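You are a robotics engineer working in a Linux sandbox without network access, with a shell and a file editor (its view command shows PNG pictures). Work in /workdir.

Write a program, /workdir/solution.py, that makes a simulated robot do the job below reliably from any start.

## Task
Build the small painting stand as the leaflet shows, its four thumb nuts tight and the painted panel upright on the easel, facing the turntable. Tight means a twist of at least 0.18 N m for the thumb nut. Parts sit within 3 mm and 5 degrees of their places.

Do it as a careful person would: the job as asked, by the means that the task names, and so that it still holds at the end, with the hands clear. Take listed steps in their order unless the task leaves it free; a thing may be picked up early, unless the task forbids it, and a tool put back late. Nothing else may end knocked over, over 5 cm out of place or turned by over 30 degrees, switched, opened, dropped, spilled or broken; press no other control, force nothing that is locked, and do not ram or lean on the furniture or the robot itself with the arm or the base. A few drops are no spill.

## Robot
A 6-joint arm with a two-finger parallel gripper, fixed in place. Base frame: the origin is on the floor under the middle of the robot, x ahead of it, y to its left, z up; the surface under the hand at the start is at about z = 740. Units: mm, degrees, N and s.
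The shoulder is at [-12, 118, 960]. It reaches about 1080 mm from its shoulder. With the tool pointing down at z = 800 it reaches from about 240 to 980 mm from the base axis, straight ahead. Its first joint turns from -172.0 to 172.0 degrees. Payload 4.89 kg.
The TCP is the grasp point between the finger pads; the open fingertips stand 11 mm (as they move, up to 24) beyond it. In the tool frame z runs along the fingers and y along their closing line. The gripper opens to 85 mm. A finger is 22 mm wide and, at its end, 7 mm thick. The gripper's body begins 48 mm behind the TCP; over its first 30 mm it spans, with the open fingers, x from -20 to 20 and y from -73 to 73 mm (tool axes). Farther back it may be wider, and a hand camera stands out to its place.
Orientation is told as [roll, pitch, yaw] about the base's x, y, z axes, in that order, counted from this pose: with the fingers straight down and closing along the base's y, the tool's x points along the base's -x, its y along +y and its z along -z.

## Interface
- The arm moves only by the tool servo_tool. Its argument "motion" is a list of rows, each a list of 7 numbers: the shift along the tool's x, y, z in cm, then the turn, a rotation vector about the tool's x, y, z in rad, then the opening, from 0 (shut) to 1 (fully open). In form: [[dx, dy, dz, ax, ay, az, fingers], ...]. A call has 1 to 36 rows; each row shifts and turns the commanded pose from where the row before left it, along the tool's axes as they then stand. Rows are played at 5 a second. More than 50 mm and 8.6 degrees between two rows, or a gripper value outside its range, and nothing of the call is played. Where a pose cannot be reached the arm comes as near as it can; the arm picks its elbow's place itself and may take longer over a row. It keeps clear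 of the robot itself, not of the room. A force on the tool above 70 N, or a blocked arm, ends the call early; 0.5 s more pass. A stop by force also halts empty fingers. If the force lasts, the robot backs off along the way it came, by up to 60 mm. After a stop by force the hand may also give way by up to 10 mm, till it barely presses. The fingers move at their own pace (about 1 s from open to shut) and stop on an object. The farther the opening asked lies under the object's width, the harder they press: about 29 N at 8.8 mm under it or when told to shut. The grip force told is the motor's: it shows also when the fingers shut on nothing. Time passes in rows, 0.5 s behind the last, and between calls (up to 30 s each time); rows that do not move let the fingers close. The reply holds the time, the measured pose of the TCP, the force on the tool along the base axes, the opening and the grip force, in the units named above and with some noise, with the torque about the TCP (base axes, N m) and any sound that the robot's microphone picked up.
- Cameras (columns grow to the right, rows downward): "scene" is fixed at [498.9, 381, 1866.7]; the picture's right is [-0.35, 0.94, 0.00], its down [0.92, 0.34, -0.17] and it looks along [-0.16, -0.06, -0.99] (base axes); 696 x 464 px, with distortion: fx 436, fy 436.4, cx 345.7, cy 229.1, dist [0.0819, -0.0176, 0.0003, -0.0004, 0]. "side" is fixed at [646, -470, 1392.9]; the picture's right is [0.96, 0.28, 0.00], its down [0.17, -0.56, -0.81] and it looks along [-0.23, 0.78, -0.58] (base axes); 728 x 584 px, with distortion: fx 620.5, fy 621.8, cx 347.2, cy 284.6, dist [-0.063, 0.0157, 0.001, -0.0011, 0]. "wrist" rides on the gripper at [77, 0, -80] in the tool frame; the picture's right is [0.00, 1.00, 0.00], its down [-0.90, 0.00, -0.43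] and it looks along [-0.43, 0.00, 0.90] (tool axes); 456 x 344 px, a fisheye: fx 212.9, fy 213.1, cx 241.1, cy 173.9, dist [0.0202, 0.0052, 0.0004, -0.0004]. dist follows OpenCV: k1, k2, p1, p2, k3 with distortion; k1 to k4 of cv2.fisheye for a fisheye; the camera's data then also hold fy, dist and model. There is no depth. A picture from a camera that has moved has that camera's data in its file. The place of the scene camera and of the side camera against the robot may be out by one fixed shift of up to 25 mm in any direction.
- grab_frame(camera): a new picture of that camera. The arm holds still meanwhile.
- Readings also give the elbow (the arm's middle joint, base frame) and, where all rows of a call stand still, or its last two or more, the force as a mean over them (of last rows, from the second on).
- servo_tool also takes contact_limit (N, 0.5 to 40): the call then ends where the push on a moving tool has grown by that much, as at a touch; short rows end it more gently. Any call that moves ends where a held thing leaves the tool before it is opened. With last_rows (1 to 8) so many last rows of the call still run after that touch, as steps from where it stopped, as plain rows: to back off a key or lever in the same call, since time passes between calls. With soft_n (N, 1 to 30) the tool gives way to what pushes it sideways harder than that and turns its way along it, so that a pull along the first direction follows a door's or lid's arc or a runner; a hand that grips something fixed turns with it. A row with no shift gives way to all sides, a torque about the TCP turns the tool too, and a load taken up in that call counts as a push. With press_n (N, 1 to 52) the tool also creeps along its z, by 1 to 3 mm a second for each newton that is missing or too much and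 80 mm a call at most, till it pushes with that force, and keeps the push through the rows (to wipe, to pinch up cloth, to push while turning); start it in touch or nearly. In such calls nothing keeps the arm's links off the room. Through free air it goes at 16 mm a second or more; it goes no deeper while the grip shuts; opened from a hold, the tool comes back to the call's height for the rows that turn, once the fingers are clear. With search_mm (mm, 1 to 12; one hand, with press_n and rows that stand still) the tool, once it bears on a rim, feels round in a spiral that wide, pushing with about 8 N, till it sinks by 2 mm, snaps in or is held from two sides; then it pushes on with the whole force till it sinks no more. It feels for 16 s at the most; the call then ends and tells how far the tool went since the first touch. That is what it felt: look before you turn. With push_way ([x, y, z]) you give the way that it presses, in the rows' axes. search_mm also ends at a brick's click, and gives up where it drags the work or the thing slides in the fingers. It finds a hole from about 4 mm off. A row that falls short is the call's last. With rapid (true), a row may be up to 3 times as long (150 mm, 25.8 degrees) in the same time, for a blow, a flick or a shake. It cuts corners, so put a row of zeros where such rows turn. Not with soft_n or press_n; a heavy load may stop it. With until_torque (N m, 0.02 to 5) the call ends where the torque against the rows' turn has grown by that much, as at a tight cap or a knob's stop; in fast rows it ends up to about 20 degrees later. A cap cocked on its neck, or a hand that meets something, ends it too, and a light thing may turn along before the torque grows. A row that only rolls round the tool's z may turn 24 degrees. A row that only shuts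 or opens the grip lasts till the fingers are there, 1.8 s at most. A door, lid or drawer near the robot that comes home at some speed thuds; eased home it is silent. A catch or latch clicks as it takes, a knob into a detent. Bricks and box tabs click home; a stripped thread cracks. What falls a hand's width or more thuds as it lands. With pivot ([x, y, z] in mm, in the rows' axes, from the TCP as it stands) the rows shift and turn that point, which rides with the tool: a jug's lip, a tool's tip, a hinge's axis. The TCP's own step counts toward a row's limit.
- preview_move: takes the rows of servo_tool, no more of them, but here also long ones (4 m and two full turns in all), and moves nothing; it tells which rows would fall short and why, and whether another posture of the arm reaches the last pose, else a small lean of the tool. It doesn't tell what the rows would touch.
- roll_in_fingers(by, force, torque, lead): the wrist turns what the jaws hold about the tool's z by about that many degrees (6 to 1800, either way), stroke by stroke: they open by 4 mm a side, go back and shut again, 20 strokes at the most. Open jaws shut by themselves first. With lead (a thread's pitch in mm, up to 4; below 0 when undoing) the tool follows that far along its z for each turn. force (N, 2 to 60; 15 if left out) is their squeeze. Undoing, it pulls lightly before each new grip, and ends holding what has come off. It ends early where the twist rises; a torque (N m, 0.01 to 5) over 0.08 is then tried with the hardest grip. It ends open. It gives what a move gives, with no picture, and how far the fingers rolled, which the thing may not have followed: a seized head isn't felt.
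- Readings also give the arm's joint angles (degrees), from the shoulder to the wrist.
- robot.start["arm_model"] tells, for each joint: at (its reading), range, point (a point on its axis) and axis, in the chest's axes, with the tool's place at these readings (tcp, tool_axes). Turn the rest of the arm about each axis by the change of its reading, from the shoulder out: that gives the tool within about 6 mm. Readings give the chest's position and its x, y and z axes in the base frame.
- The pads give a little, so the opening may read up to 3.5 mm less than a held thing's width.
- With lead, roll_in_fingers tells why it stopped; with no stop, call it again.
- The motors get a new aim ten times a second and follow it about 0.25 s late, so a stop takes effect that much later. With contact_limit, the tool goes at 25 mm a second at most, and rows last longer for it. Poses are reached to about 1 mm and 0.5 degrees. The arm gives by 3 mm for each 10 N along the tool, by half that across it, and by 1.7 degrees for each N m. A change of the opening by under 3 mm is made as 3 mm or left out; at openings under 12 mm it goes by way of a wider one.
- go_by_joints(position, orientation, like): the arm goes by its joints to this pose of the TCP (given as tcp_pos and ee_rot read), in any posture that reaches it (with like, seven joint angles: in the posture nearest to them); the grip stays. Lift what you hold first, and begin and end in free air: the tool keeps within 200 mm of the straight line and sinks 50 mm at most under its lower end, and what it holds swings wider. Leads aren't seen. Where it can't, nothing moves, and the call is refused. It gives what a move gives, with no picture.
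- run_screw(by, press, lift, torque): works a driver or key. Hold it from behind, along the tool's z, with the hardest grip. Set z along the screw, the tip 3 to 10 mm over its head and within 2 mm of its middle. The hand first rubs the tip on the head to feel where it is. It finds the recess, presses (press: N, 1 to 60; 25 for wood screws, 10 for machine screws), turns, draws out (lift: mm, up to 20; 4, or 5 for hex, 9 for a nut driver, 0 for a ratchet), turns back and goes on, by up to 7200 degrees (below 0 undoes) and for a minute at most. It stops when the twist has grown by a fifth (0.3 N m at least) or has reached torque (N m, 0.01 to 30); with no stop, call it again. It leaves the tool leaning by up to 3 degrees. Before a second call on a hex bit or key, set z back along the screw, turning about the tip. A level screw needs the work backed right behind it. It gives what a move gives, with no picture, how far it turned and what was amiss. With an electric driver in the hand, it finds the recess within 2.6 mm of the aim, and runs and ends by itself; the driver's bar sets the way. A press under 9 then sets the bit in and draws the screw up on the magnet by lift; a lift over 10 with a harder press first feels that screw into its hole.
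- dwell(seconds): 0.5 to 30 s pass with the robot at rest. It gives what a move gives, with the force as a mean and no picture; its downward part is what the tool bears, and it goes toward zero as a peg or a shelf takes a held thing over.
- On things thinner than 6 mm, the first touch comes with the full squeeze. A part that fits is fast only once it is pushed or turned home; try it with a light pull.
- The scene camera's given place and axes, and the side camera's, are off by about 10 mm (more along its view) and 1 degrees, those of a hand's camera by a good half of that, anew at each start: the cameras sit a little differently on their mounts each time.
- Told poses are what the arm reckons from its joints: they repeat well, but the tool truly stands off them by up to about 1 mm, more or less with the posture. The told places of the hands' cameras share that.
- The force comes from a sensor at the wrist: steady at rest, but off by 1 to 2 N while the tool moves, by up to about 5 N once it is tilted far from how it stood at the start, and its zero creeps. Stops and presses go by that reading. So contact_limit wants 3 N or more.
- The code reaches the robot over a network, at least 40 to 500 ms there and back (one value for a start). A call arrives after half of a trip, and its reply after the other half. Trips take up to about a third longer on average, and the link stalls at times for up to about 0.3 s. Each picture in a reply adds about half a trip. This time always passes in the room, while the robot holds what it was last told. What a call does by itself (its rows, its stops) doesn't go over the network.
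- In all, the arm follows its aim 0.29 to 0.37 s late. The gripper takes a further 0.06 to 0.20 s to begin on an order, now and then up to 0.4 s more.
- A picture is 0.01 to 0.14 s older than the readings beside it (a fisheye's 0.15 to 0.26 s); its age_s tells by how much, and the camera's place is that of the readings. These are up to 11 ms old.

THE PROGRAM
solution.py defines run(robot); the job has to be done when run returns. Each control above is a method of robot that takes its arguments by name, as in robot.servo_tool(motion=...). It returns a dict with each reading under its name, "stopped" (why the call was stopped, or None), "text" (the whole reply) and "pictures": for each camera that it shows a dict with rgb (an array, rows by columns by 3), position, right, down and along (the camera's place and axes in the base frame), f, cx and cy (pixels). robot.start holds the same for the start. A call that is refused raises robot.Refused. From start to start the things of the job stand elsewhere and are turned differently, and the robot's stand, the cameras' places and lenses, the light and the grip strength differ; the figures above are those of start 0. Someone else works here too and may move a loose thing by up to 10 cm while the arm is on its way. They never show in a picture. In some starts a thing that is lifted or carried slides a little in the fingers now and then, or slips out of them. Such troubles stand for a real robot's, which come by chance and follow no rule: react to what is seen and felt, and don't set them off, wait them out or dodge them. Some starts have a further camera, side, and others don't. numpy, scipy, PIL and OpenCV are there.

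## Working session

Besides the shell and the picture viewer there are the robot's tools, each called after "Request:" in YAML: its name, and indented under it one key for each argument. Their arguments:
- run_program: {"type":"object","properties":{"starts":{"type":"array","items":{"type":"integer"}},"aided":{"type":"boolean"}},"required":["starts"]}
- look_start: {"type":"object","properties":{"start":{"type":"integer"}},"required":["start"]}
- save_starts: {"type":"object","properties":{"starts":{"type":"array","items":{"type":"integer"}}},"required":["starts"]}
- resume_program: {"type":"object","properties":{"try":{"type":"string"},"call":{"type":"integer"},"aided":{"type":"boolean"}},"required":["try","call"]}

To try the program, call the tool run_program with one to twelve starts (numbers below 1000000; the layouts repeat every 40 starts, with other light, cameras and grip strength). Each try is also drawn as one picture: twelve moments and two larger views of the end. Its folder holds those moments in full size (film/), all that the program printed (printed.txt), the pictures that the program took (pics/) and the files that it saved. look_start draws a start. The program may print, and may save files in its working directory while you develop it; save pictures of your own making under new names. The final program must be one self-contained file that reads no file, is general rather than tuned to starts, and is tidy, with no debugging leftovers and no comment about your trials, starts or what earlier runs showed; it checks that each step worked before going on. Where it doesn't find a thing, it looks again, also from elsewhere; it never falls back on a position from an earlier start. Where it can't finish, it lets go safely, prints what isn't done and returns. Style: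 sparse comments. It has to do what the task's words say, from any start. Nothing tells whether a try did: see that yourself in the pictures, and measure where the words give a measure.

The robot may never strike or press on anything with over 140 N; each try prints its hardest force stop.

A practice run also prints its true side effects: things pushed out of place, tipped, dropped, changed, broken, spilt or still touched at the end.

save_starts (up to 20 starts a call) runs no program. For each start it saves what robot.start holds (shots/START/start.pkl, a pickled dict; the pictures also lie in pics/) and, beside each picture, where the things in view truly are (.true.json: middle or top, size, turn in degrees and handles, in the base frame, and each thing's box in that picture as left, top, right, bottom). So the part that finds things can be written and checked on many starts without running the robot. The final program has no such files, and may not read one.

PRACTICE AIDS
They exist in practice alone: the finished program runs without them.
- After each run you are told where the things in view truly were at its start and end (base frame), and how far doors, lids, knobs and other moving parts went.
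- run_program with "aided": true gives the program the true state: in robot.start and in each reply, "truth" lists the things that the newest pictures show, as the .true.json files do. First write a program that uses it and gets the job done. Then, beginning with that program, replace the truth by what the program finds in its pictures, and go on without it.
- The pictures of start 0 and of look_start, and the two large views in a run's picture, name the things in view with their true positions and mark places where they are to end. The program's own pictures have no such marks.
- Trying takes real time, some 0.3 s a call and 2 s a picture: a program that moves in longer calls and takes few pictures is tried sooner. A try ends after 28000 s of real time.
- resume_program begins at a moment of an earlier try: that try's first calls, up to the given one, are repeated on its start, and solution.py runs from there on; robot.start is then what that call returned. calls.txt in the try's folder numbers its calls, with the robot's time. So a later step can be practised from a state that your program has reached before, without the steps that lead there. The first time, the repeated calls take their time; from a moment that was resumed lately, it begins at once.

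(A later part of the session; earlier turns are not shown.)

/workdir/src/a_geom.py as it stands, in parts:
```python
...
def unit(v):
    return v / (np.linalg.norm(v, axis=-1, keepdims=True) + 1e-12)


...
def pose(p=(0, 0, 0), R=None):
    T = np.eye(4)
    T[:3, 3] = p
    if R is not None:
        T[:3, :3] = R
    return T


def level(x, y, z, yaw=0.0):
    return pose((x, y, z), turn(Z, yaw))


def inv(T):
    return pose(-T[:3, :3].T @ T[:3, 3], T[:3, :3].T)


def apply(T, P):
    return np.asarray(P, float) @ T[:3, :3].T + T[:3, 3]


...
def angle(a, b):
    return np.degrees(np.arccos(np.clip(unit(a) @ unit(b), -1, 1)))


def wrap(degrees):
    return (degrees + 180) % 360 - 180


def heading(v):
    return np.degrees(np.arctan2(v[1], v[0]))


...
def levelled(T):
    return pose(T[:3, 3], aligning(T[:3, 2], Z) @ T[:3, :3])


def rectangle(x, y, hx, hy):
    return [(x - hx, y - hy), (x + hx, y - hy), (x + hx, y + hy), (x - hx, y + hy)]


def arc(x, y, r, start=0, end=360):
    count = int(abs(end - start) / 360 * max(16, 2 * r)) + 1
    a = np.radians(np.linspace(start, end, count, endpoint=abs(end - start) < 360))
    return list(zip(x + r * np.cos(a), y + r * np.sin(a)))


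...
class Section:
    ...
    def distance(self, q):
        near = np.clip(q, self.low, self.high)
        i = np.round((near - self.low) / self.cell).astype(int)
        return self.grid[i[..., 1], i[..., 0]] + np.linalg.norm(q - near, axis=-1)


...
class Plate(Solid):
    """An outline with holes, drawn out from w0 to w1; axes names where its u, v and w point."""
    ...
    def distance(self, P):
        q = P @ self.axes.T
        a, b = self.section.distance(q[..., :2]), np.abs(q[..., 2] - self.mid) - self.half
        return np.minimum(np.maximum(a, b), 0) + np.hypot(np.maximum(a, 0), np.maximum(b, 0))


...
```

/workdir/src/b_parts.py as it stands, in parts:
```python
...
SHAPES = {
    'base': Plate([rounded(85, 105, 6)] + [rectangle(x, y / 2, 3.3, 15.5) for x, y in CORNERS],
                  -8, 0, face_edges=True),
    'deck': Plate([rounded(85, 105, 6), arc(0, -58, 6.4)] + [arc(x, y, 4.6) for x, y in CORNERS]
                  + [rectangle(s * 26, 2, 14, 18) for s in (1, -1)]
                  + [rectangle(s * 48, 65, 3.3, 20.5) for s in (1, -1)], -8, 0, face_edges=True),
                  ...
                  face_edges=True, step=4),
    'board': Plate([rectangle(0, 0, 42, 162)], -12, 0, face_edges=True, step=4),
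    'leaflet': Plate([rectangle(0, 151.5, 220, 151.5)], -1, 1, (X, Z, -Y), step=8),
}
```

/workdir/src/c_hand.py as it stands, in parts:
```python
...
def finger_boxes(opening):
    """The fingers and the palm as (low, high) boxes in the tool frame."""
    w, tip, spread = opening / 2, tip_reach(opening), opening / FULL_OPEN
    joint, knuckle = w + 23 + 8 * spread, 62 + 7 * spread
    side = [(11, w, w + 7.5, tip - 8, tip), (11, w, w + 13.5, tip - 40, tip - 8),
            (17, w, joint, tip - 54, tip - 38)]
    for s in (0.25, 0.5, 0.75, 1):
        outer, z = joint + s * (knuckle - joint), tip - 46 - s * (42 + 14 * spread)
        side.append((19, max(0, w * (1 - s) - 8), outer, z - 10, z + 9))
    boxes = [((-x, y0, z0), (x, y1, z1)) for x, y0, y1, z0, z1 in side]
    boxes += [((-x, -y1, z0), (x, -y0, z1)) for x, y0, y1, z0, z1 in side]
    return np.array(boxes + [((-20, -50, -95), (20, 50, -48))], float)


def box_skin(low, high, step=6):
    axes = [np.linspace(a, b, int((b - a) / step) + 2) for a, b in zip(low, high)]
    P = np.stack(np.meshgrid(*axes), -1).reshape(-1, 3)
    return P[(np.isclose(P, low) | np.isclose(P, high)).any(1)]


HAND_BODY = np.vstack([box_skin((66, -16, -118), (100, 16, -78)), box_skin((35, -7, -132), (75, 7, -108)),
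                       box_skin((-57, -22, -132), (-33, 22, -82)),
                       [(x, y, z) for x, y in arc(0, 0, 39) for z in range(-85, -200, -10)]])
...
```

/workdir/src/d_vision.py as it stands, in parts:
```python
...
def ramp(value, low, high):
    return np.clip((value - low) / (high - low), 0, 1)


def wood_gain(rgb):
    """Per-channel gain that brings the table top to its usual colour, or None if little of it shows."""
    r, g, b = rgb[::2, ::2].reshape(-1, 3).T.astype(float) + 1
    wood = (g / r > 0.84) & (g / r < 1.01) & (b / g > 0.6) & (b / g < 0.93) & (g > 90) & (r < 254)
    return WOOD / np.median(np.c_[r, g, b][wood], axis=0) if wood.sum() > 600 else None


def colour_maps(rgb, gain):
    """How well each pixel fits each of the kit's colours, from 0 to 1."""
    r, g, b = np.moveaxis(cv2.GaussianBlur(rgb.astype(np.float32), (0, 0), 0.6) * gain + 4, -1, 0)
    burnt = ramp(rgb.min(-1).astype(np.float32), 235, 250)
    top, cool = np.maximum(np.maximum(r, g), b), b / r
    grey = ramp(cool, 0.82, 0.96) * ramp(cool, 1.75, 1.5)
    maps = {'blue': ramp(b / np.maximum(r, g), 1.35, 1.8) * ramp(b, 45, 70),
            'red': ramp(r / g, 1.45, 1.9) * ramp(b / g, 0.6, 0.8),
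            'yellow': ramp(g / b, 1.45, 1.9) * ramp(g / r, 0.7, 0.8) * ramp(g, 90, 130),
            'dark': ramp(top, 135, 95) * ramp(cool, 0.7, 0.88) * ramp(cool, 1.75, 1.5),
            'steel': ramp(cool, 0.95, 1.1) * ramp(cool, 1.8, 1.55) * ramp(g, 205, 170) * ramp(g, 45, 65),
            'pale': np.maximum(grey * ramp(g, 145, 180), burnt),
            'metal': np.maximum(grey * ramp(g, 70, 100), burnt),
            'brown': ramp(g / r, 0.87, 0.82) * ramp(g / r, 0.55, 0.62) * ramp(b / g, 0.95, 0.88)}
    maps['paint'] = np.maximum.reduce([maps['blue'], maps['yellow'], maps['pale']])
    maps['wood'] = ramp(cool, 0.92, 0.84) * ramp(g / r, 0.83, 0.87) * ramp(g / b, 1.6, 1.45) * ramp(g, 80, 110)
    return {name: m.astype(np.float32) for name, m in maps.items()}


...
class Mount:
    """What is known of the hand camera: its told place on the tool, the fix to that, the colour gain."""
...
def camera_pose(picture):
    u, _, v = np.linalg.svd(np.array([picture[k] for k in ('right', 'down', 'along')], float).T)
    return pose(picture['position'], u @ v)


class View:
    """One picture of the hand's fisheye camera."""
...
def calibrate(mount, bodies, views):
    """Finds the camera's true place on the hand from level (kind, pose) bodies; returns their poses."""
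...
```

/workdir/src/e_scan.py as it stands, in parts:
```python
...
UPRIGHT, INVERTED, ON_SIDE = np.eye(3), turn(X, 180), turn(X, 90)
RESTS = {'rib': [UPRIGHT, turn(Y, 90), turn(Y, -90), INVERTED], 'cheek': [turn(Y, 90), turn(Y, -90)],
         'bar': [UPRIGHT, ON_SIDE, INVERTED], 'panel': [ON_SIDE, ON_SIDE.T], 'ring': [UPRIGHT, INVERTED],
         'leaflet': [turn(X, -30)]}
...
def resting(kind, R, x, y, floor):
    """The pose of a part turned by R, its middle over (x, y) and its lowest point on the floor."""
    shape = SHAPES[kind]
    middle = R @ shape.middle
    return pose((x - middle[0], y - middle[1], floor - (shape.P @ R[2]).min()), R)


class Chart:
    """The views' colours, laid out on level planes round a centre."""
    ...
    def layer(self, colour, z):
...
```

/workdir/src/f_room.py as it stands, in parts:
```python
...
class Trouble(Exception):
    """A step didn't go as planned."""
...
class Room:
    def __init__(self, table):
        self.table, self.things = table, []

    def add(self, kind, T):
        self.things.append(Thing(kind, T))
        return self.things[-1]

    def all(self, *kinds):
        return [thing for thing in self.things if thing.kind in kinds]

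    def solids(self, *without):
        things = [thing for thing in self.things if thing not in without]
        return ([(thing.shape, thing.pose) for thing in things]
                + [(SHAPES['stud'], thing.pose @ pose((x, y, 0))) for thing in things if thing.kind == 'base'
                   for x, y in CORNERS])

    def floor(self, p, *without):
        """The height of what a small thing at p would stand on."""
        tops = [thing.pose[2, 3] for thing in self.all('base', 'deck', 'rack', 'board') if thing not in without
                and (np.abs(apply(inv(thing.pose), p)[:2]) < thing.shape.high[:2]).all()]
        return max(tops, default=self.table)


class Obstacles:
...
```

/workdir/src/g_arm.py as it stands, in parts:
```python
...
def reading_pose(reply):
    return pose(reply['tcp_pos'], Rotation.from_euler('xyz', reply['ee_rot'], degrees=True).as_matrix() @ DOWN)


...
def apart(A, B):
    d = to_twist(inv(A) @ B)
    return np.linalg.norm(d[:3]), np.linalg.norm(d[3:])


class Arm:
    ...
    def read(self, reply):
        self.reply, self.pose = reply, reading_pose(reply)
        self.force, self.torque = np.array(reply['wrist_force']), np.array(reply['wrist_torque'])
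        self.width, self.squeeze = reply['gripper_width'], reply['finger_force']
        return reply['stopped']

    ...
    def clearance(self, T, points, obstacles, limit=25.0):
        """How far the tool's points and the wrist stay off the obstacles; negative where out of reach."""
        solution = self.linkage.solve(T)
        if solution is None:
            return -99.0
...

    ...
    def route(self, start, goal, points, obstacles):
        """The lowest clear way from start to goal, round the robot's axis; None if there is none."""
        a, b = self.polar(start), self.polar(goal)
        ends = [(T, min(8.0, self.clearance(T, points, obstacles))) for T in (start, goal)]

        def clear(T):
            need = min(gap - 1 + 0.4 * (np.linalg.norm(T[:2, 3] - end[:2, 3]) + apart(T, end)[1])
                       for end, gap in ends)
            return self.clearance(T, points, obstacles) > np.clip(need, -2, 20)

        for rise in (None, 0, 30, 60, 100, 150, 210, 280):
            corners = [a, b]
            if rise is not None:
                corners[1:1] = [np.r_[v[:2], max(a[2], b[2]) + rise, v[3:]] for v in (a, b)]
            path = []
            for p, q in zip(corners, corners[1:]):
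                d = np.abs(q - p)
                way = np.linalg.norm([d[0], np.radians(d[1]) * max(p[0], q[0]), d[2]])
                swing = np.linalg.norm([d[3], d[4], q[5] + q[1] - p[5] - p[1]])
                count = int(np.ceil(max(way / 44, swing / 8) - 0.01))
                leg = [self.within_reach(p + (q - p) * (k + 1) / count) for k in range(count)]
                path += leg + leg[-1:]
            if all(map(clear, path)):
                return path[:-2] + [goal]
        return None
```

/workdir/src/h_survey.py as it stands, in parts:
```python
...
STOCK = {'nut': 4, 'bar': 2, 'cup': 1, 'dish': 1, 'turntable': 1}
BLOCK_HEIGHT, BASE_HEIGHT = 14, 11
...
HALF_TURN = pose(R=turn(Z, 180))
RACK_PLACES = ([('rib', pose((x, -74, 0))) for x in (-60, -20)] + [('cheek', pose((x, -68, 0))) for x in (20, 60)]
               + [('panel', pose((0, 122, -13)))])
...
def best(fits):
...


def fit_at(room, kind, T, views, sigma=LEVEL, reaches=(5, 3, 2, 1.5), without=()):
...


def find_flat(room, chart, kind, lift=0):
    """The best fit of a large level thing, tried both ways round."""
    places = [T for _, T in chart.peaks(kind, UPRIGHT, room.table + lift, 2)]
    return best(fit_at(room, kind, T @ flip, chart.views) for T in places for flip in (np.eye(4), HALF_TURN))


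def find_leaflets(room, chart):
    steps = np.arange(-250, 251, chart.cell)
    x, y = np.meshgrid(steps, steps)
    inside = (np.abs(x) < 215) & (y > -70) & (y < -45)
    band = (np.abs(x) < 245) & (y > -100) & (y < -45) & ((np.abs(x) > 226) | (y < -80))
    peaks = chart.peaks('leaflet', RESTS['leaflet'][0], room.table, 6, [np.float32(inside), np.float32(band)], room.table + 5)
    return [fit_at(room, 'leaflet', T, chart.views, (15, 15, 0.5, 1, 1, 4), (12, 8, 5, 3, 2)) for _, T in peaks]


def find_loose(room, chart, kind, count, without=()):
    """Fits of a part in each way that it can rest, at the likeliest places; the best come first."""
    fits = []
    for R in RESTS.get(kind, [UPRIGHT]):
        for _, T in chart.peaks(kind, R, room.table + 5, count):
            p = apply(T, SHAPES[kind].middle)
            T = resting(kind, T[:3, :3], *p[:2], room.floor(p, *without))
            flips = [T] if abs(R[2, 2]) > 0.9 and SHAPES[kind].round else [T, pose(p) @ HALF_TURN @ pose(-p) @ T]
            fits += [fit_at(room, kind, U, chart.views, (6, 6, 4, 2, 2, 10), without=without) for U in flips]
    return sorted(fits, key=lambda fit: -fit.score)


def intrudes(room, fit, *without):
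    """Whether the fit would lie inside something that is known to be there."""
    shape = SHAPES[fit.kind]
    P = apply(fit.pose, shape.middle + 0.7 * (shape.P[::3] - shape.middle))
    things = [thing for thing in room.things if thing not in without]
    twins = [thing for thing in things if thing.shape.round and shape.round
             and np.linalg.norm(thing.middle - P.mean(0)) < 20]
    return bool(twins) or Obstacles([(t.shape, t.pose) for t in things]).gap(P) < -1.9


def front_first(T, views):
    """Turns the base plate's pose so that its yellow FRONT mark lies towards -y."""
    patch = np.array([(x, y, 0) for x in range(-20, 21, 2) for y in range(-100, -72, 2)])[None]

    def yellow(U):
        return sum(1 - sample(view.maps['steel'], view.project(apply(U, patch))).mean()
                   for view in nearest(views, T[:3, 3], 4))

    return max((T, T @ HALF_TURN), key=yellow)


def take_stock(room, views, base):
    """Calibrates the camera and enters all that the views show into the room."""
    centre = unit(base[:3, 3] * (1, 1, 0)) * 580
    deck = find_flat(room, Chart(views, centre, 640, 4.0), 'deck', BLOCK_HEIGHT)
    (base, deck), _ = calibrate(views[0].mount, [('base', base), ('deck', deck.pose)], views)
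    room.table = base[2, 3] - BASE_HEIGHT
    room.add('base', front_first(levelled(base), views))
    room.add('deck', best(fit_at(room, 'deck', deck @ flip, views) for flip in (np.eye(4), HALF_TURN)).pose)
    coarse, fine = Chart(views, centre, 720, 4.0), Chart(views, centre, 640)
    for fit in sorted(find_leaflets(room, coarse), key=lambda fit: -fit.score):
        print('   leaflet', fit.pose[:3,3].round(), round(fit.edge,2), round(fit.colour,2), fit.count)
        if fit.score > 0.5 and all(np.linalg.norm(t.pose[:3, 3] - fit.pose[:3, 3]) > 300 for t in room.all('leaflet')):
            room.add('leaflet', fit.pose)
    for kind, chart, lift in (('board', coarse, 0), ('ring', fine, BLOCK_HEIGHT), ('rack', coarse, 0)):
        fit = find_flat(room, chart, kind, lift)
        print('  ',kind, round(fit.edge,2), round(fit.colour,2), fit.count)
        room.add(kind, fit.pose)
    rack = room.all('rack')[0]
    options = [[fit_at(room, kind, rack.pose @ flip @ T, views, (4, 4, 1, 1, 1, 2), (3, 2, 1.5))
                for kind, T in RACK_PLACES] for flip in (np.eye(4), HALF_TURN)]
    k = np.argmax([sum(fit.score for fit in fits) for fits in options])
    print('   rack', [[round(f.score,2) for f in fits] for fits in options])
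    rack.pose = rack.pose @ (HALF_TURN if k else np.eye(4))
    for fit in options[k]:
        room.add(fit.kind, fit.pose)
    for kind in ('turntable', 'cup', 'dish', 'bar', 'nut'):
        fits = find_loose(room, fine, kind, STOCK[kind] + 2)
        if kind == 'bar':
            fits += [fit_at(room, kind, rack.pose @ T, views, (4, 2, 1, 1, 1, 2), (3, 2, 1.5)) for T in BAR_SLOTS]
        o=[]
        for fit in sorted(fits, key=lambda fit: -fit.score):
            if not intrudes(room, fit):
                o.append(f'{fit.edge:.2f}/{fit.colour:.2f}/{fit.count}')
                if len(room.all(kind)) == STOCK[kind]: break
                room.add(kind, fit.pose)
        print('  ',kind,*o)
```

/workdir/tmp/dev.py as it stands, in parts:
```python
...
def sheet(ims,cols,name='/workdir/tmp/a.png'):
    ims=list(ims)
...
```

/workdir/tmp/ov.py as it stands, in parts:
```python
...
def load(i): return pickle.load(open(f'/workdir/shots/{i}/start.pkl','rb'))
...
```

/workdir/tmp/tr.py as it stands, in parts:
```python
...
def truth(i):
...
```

View /workdir/tmp/a.png

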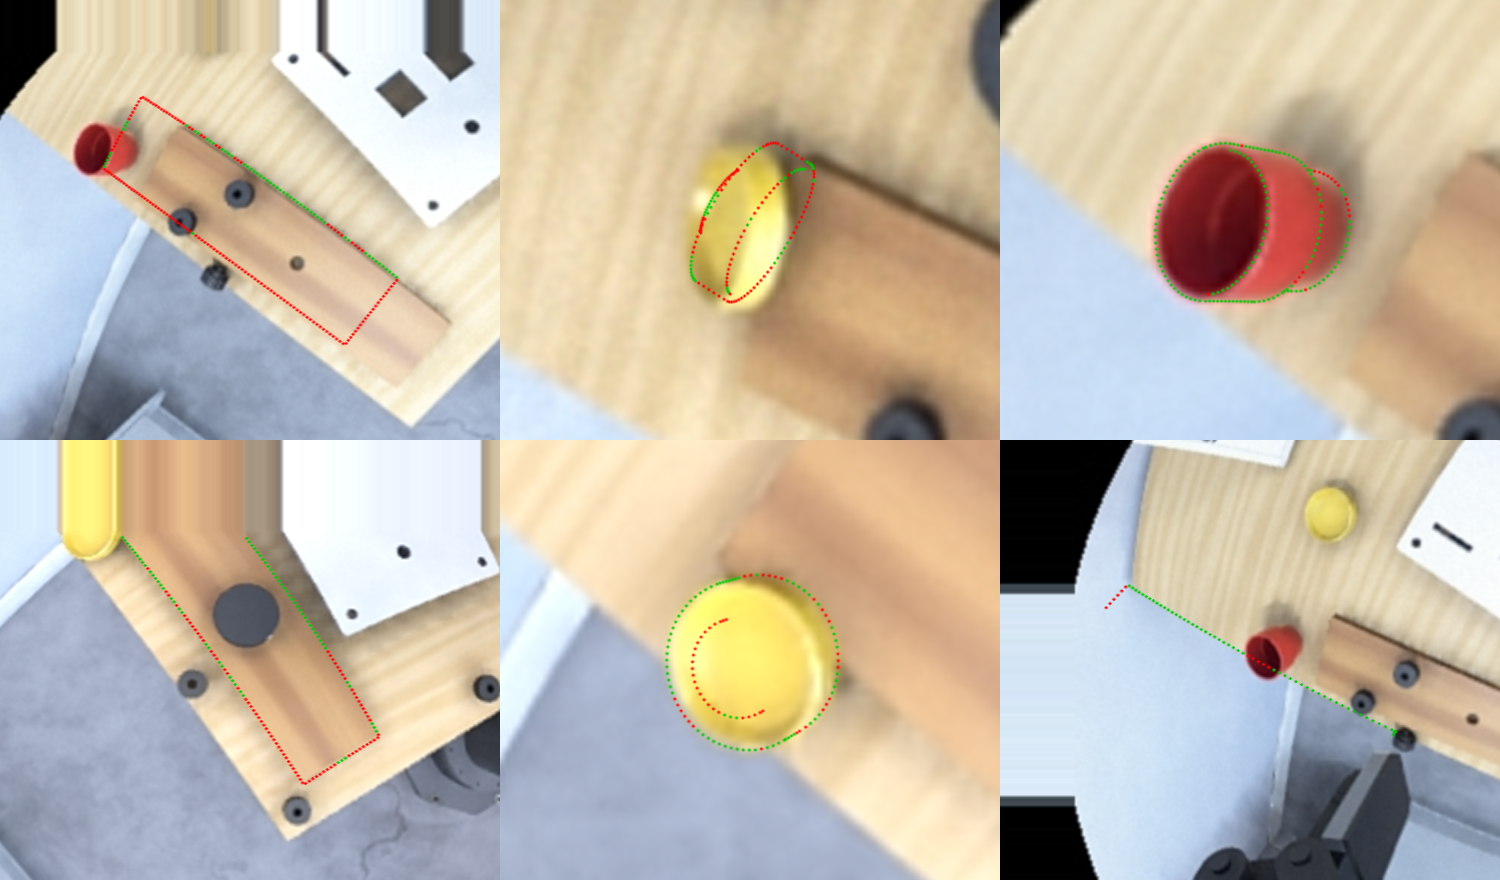

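```bash
cd /workdir && cat >> tmp/dev.py <<'EOF'
def load_survey(i):
    s=pickle.load(open(f'/workdir/shots/{i}/start.pkl','rb'))
    pics,base=pickle.load(open(f'/workdir/runs/014_start{i}/survey.pkl','rb'))
    m=Mount(inv(reading_pose(s))@camera_pose(s['pictures']['wrist'])); views=[View(p,m,85) for p in pics]
    if os.path.exists(f'/workdir/tmp/room{i}.pkl'):
        items,table,m.fix=pickle.load(open(f'/workdir/tmp/room{i}.pkl','rb')); m.doubt=2
    else: items=None
    return s,views,base,items
EOF
cat > tmp/t6.py <<'EOF'
exec(open('/workdir/tmp/dev.py').read())
ims=[]
for i in (1,3,8):
    s,views,base,items=load_survey(i)
    for v in views:
        rgb=cv2.GaussianBlur(v.rgb.astype(np.float32),(0,0),0.6)*wood_gain(v.rgb)+4
        v.maps['q']=np.clip((0.95-rgb[...,1]/rgb[...,0])/0.2,0,1).astype(np.float32)
    ch=Chart(views,unit(base[:3,3]*(1,1,0))*580,640,2.6)
    ims+= [(ch.layer(c,752)[0][::-1]*255).astype(np.uint8) for c in('q','brown')]
sheet([ims[0],ims[2],ims[4],ims[1],ims[3],ims[5]],3)
EOF
python3 tmp/t6.py
```

```text
(no output)
```

View /workdir/tmp/a.png

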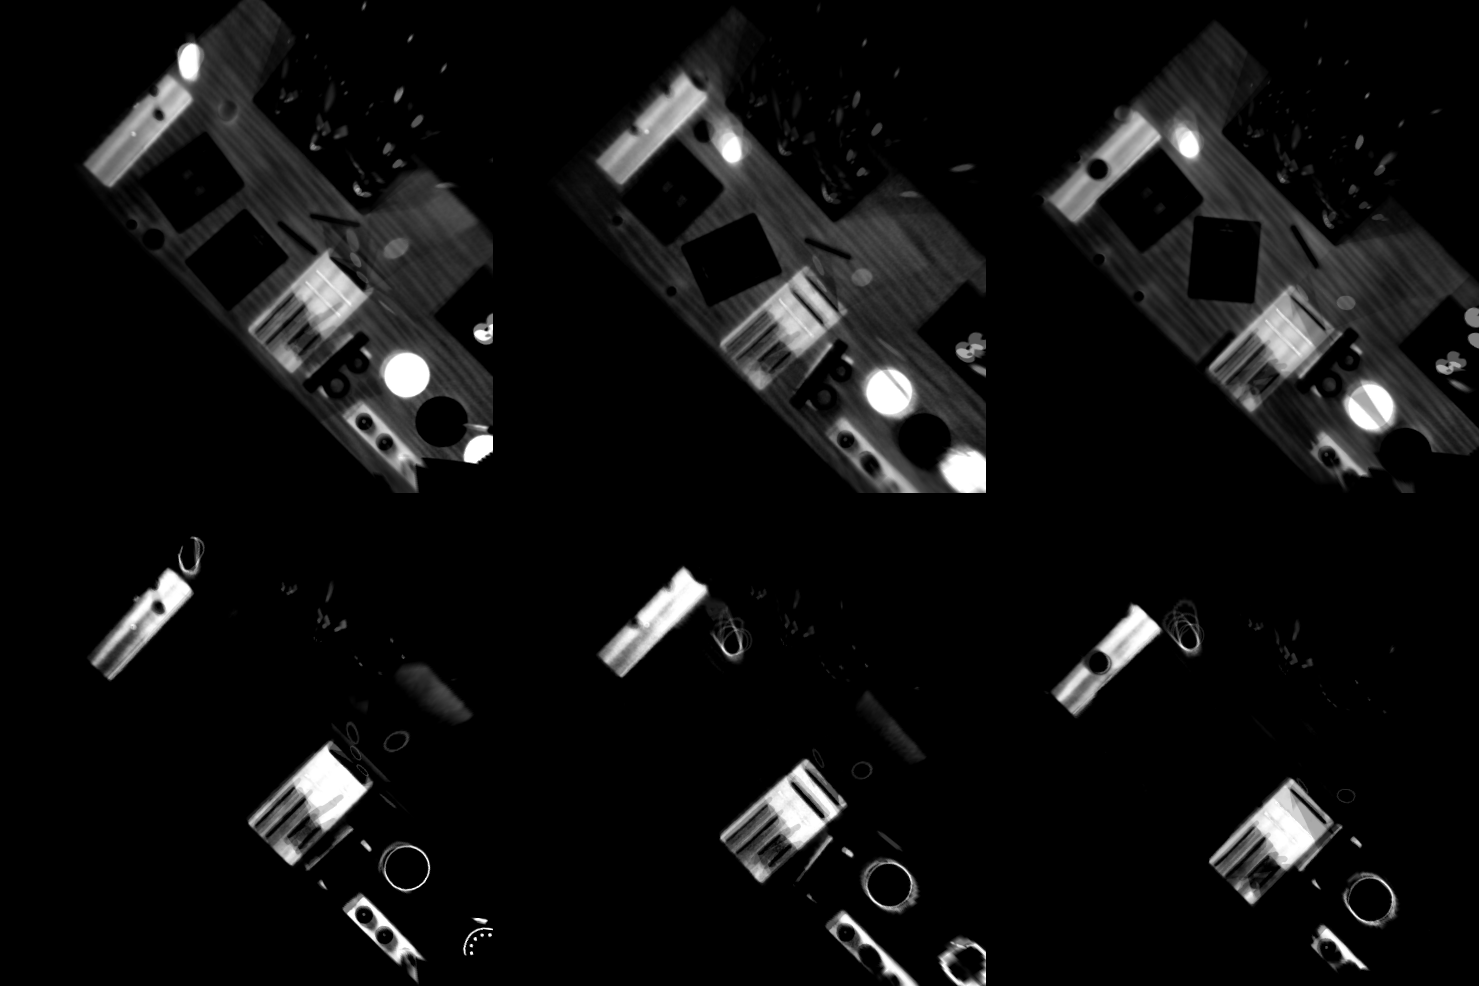

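```bash
cd /workdir && python3 - <<'EOF'
p='/workdir/src/d_vision.py'
s=open(p).read()
s=s.replace("'brown': ramp(g / r, 0.87, 0.82)","'brown': ramp(g / r, 0.88, 0.84)")
open(p,'w').write(s)
p='/workdir/src/c_hand.py'
s=open(p).read()
s=s.replace("side = [(11, w, w + 7.5, tip - 8, tip), (11, w, w + 13.5, tip - 40, tip - 8),\n            (17,",
            "side = [(8.5, w, w + 7.5, tip - 3, tip), (11, w, w + 7.5, tip - 8, tip - 3),\n            (11, w, w + 13.5, tip - 40, tip - 8), (17,")
s=s.replace("""box_skin((66, -16, -118), (100, 16, -78)), box_skin((35, -7, -132), (75, 7, -108)),
                       box_skin((-57, -22, -132), (-33, 22, -82)),""","""box_skin((62, -21, -122), (104, 21, -73)), box_skin((35, -9, -135), (75, 9, -106)),
                       box_skin((-60, -25, -135), (-33, 25, -79)),""")
open(p,'w').write(s)
p='/workdir/src/b_parts.py'
s=open(p).read()
s=s.replace("'board': Plate([rectangle(0, 0, 42, 162)], -12","'board': Plate([rectangle(0, 0, 42, 162), arc(0, 0, 7)], -12")
s=s.replace("""step=8),
}""","""step=8),
    'wall': Plate([rectangle(0, 50, 900, 50)], 0, 900, step=200),
}""")
open(p,'w').write(s)
p='/workdir/src/g_arm.py'
s=open(p).read()
a=s.index("        ends = [(T, min(8.0"); b=s.index("        for rise in")
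s=s[:a]+'''        ends = [(T, min(8.0, self.clearance(T, points, obstacles)), apply(T, points)[:, 2].min())
                for T in (start, goal)]

        def clear(T):
            gap, low = 20, obstacles.table + 62
            for end, end_gap, end_low in ends:
                away = np.linalg.norm(T[:2, 3] - end[:2, 3]) + apart(T, end)[1]
                gap, low = min(gap, end_gap - 1 + 0.4 * away), min(low, end_low - 2 + 0.6 * away)
            return apply(T, points)[:, 2].min() > low and self.clearance(T, points, obstacles) > max(gap, -2)

'''+s[b:]
open(p,'w').write(s)
p='/workdir/src/h_survey.py'
s=open(p).read()
a=s.index("def find_flat"); b=s.index("def front_first")
s=s[:a]+'''def find_flat(room, chart, kind, lift=0):
    """The best fit of a large level thing, tried both ways round."""
    fits = []
    for suit, T in chart.peaks(kind, UPRIGHT, room.table + lift, 2):
        for flip in (np.eye(4), HALF_TURN):
            fits.append(fit_at(room, kind, T @ flip, chart.views))
            fits[-1].score += suit
    if not fits:
        raise Trouble(f'the {kind} is not to be seen')
    return best(fits)


def add_backdrop(room, chart, outward):
    """Enters the leaflets that stand on the table, and the wall behind it."""
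    steps = np.arange(-250, 251, chart.cell)
    x, y = np.meshgrid(steps, steps)
    inside = (np.abs(x) < 215) & (y > -70) & (y < -45)
    band = (np.abs(x) < 245) & (y > -100) & (y < -45) & ((np.abs(x) > 226) | (y < -80))
    peaks = chart.peaks('leaflet', RESTS['leaflet'][0], room.table, 8, [np.float32(inside), np.float32(band)],
                        room.table + 5)
    fits = [fit_at(room, 'leaflet', T, chart.views, (15, 15, 0.5, 1, 1, 4), (12, 8, 5, 3, 2)) for _, T in peaks
            if angle(np.cross(Z, T[:3, 0]), outward) < 35]
    for fit in sorted(fits, key=lambda fit: -fit.score):
        if fit.score > 0.5 and all(np.linalg.norm(fit.pose[:3, 3] - other.pose[:3, 3]) > 400
                                   for other in room.all('leaflet')):
            room.add('leaflet', fit.pose)
    wood = chart.grid[cv2.blur(chart.layer('wood', round(room.table))[0], (7, 7)) > 0.6]
    yaw = heading(outward) + np.arange(-15, 16)
    reach = wood @ np.array([np.cos(np.radians(yaw)), np.sin(np.radians(yaw))])
    near, far = np.percentile(reach, (0.2, 99.8), axis=0)
    k = np.argmin(far - near)
    room.add('wall', level(0, 0, room.table, yaw[k] - 90) @ pose((0, far[k] + 25, 0)))


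def weigh(room, fit, *without):
    """Marks a fit down where it would float, sink into something or rest in an unusual way."""
    gap = Obstacles(room.solids(*without), room.table).gap(apply(fit.pose, SHAPES[fit.kind].P))
    fit.score -= 0.25 * ramp(abs(gap), 1.5, 6) + 0.04 * ramp(fit.pose[2, 2], 1, -1)
    return fit


def find_loose(room, chart, kind, count, without=()):
    """Fits of a part in each way that it can rest, at the likeliest places; the best come first."""
    fits, shape = [], SHAPES[kind]
    for R in RESTS.get(kind, [UPRIGHT]):
        for _, T in chart.peaks(kind, R, room.table + 5, count):
            p = apply(T, shape.middle)
            T = resting(kind, T[:3, :3], *p[:2], room.floor(p, *without))
            flips = [T] if abs(R[2, 2]) > 0.9 and shape.round else [T, pose(p) @ HALF_TURN @ pose(-p) @ T]
            fits += [fit_at(room, kind, U, chart.views, (6, 6, 5, 2, 2, 10), without=without) for U in flips]
    return sorted((weigh(room, fit, *without) for fit in fits if fit.count > 25 and fit.colour > 0.15),
                  key=lambda fit: -fit.score)


def intrudes(room, fit, *without):
    """Whether the fit would lie inside another part."""
    shape = SHAPES[fit.kind]
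    P = apply(fit.pose, shape.P[::3])
    for thing in room.things:
        if thing not in without and thing.kind in RESTS:
            if shape.round and thing.shape.round:
                if np.linalg.norm(thing.middle - P.mean(0)) < 0.6 * (shape.radius + thing.shape.radius):
                    return True
            elif (thing.shape.distance(apply(inv(thing.pose), P)) < 1.5).mean() > 0.3:
                return True
    return False


'''+s[b:]
a=s.index("def take_stock")
s=s[:a]+'''def take_stock(room, views, base):
    """Calibrates the camera and enters all that the views show into the room."""
    centre = unit(base[:3, 3] * (1, 1, 0)) * 580
    deck = find_flat(room, Chart(views, centre, 640, 4.0), 'deck', BLOCK_HEIGHT)
    (base, deck), _ = calibrate(views[0].mount, [('base', base), ('deck', deck.pose)], views)
    room.table = base[2, 3] - BASE_HEIGHT
    room.add('base', front_first(levelled(base), views))
    room.add('deck', best(fit_at(room, 'deck', deck @ flip, views) for flip in (np.eye(4), HALF_TURN)).pose)
    coarse, fine = Chart(views, centre, 720, 4.0), Chart(views, centre, 600, 2.5)
    for kind, lift in (('board', 0), ('ring', BLOCK_HEIGHT), ('rack', 0)):
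        fit = find_flat(room, coarse, kind, lift)
        note(kind, fit)  #D
        room.add(kind, fit.pose)
    rack = room.all('rack')[0]
    options = [[fit_at(room, kind, rack.pose @ flip @ T, views, (4, 4, 1, 1, 1, 2), (3, 2, 1.5))
                for kind, T in RACK_PLACES] for flip in (np.eye(4), HALF_TURN)]
    k = np.argmax([sum(fit.score for fit in fits) for fits in options])
    rack.pose = rack.pose @ (HALF_TURN if k else np.eye(4))
    for fit in options[k]:
        note(fit.kind, fit)  #D
        room.add(fit.kind, fit.pose)
    add_backdrop(room, coarse, rack.pose[:3, 1] * np.sign(rack.pose[:3, 1] @ centre))
    for kind in ('turntable', 'cup', 'dish', 'bar', 'nut'):
        fits = find_loose(room, fine, kind, STOCK[kind] + 1 + STOCK[kind] // 2)
        for fit in fits:
            if len(room.all(kind)) < STOCK[kind] and fit.score > 0.2 and not intrudes(room, fit):
                note(kind, fit)  #D
                room.add(kind, fit.pose)
    bare = (coarse.layer('wood', round(room.table))[0] > 0.75).astype(np.uint8)
    space = cv2.distanceTransform(bare, cv2.DIST_L2, 3) * coarse.cell
    room.spots = np.dstack([coarse.grid, space])[::5, ::5][space[::5, ::5] > 30]
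'''
open(p,'w').write(s)
p='/workdir/src/f_room.py'
s=open(p).read()
s=s.replace("self.table, self.things = table, []","self.table, self.things, self.spots = table, [], np.zeros((0, 3))")
open(p,'w').write(s)
EOF
cat > src/a_zdebug.py <<'EOF'
import time  #D
np.set_printoptions(suppress=True, precision=1, linewidth=200)  #D
CLOCK = [0.0, 0]  #D
def P6(T): return np.r_[T[:3, 3], Rotation.from_matrix(T[:3, :3]).as_euler('xyz', degrees=True)].round(1)  #D
def show(v):  #D
    if hasattr(v, 'matches'): return f'<{P6(v.pose)} d{v.change.round(1)} e{v.edge:.2f} c{v.colour:.2f} s{v.score:.2f} n{v.count}>'  #D
    if isinstance(v, np.ndarray) and v.shape == (4, 4): return str(P6(v))  #D
    return f'{v:.2f}' if isinstance(v, float) else ' '.join(str(v).split())  #D
def note(*a):  #D
    with open('log.txt', 'a') as f: f.write(f'{CLOCK[1]:3d} {CLOCK[0]:5.0f} ' + ' '.join(' '.join(show(v).split()) for v in a) + '\n')  #D
EOF
cat > tmp/t4.py <<'EOF'
exec(open('/workdir/tmp/dev.py').read())
import time; sys.path.insert(0,'/workdir/tmp'); from tr import truth
os.chdir('/workdir/tmp')
NAMES={'steel base plate':'base','truss rib':'rib','deck plate':'deck','ring arm':'ring','easel cheek':'cheek','cross bar':'bar','small turntable':'turntable','rinse cup':'cup','palette dish':'dish','painted panel':'panel','thumb nut':'nut'}
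for i in map(int,sys.argv[1:]):
    s=pickle.load(open(f'/workdir/shots/{i}/start.pkl','rb'))
    pics,base=pickle.load(open(f'/workdir/runs/014_start{i}/survey.pkl','rb'))
    m=Mount(inv(reading_pose(s))@camera_pose(s['pictures']['wrist'])); views=[View(p,m,85) for p in pics]
    t=time.time(); room=Room(740); note('START',i); take_stock(room,views,base)
    o=[]
    for tt in truth(i):
        k=NAMES[tt['name']]; c=np.array(tt['centre'])
        th=min(room.all(k),key=lambda x:np.linalg.norm(x.middle-c),default=None)
        if th is None: o.append(k+' MISSING'); continue
        d=th.middle-c
        if k=='base': d[2]+=25
        tilt=angle(th.pose[:3,2],Z); dy=wrap(heading(th.pose[:3,0])-tt['yaw'])
        if np.linalg.norm(d)>4.5 or abs(tilt-tt['tilt'])>6 or (k in('base','deck','ring','cheek','panel') and abs(dy)>2): o.append(f"{k}{d.round()} tilt {tilt:.0f}/{tt['tilt']} dyaw {dy:.0f}")
    print(i,f'{time.time()-t:.0f}s table {room.table:.1f} nuts',len(room.all('nut')),'leaf',[P6(l.pose)[[0,1,5]].round().tolist() for l in room.all('leaflet','wall')],'|',' ; '.join(o))
    pickle.dump(([(t.kind,t.pose) for t in room.things],room.table,m.fix),open(f'/workdir/tmp/room{i}.pkl','wb'))
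    pickle.dump(room.spots,open(f'/workdir/tmp/spots{i}.pkl','wb'))
EOF
sed -i 's/^def P6.*$/def P6_(T):/' tmp/dev.py
export OMP_NUM_THREADS=1 OPENBLAS_NUM_THREADS=1; (python3 tmp/t4.py 1 3 6 8 15 > tmp/o1.txt 2>&1 &  python3 tmp/t4.py 21 22 27 33 35 > tmp/o2.txt 2>&1; wait); cat tmp/o1.txt tmp/o2.txt
```

```text
1 60s table 738.8 nuts 4 leaf [[1028.0, 113.0, -45.0], [547.0, 674.0, -46.0], [777.0, 774.0, -45.0]] | cup[ 2.  0. -2.] tilt 91/0 dyaw -30 ; dish[3. 2. 2.] tilt 180/0 dyaw 104 ; nut[-1.  1. -2.] tilt 84/92 dyaw 35 ; nut[-2.  3. -4.] tilt 81/0 dyaw -1
3 60s table 741.4 nuts 4 leaf [[992.0, 75.0, -45.0], [468.0, 678.0, -48.0], [739.0, 735.0, -45.0]] | dish[-2. -2. 10.] tilt 89/32 dyaw 151
6 59s table 740.8 nuts 4 leaf [[993.0, 144.0, -45.0], [582.0, 631.0, -41.0], [776.0, 776.0, -45.0]] | dish[ 1. -2.  6.] tilt 179/0 dyaw -64 ; nut[163. 169.  -1.] tilt 2/0 dyaw -82 ; nut[ 2. -1. -5.] tilt 2/47 dyaw 93
8 57s table 739.8 nuts 4 leaf [[957.0, 39.0, -45.0], [493.0, 598.0, -45.0], [706.0, 703.0, -45.0]] | dish[0. 1. 1.] tilt 178/12 dyaw -85
15 42s table 742.0 nuts 4 leaf [[764.0, 77.0, -91.0], [992.0, 0.0, -90.0]] | cup[  0.   8. -11.] tilt 90/0 dyaw -89 ; nut[-1. -1.  3.] tilt 178/0 dyaw -103
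21 63s table 742.8 nuts 4 leaf [[1099.0, 113.0, -46.0], [579.0, 663.0, -39.0], [809.0, 814.0, -45.0]] | bar[ 1. -9. 12.] tilt 90/0 dyaw -180 ; bar[1. 2. 5.] tilt 6/0 dyaw -180 ; nut[1. 2. 3.] tilt 176/0 dyaw 21 ; nut[-0.  2.  3.] tilt 178/0 dyaw 177
22 59s table 740.1 nuts 4 leaf [[1020.0, 98.0, -88.0], [1255.0, -12.0, -90.0]] | bar[ 9.  2. -8.] tilt 86/0 dyaw -180 ; cup[ 4.  3. -0.] tilt 86/80 dyaw 5
27 61s table 738.7 nuts 4 leaf [[1026.0, 108.0, -46.0], [495.0, 660.0, -43.0], [778.0, 771.0, -45.0]] | ring[-0.  1. -6.] tilt 0/0 dyaw 0 ; turntable[-2.  2. -5.] tilt 1/0 dyaw 51 ; cup[-3.  2. -4.] tilt 1/0 dyaw 135 ; dish[-1.  1.  3.] tilt 179/0 dyaw -48 ; nut[-2.  0. -4.] tilt 0/0 dyaw -151
33 55s table 744.4 nuts 4 leaf [[1027.0, 36.0, -45.0], [605.0, 514.0, -48.0], [741.0, 739.0, -45.0]] | base[ 1. -1.  4.] tilt 0/0 dyaw 0 ; nut[ 0. -2.  3.] tilt 180/0 dyaw -180
35 45s table 736.9 nuts 4 leaf [[1061.0, 77.0, -45.0], [594.0, 607.0, -50.0], [770.0, 780.0, -45.0]] | rib[-1. -0. -5.] tilt 1/0 dyaw 0 ; rib[-1.  1. -5.] tilt 0/0 dyaw 0 ; cheek[-0.  1. -5.] tilt 0/0 dyaw -0 ; bar[-0.  1. -7.] tilt 3/0 dyaw -0 ; bar[-1.  1. -0.] tilt 14/0 dyaw -180 ; dish[  9. -14.  10.] tilt 90/0 dyaw 146 ; nut[-4.  3. -9.] tilt 1/0 dyaw 116 ; nut[-40. -72. -16.] tilt 176/0 dyaw 66 ; nut[-2.  2. -8.] tilt 1/90 dyaw -63
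```

```bash
cd /workdir && ls && wc -l src/* && cat build.sh
```

```text
__pycache__
build.sh
pics
runs
shots
solution.py
src
start0
tmp
  225 src/a_geom.py
   10 src/a_zdebug.py
   45 src/b_parts.py
   46 src/base0.py
   94 src/c_hand.py
   42 src/cam0.py
  229 src/d_vision.py
   71 src/e_scan.py
   60 src/f_room.py
  138 src/g_arm.py
  131 src/h_survey.py
 1091 total
#!/bin/sh
# ./build.sh [extra file]  -> solution.py
cd /workdir
cat src/[a-y]_*.py $1 > solution.py
python3 -m py_compile solution.py
```

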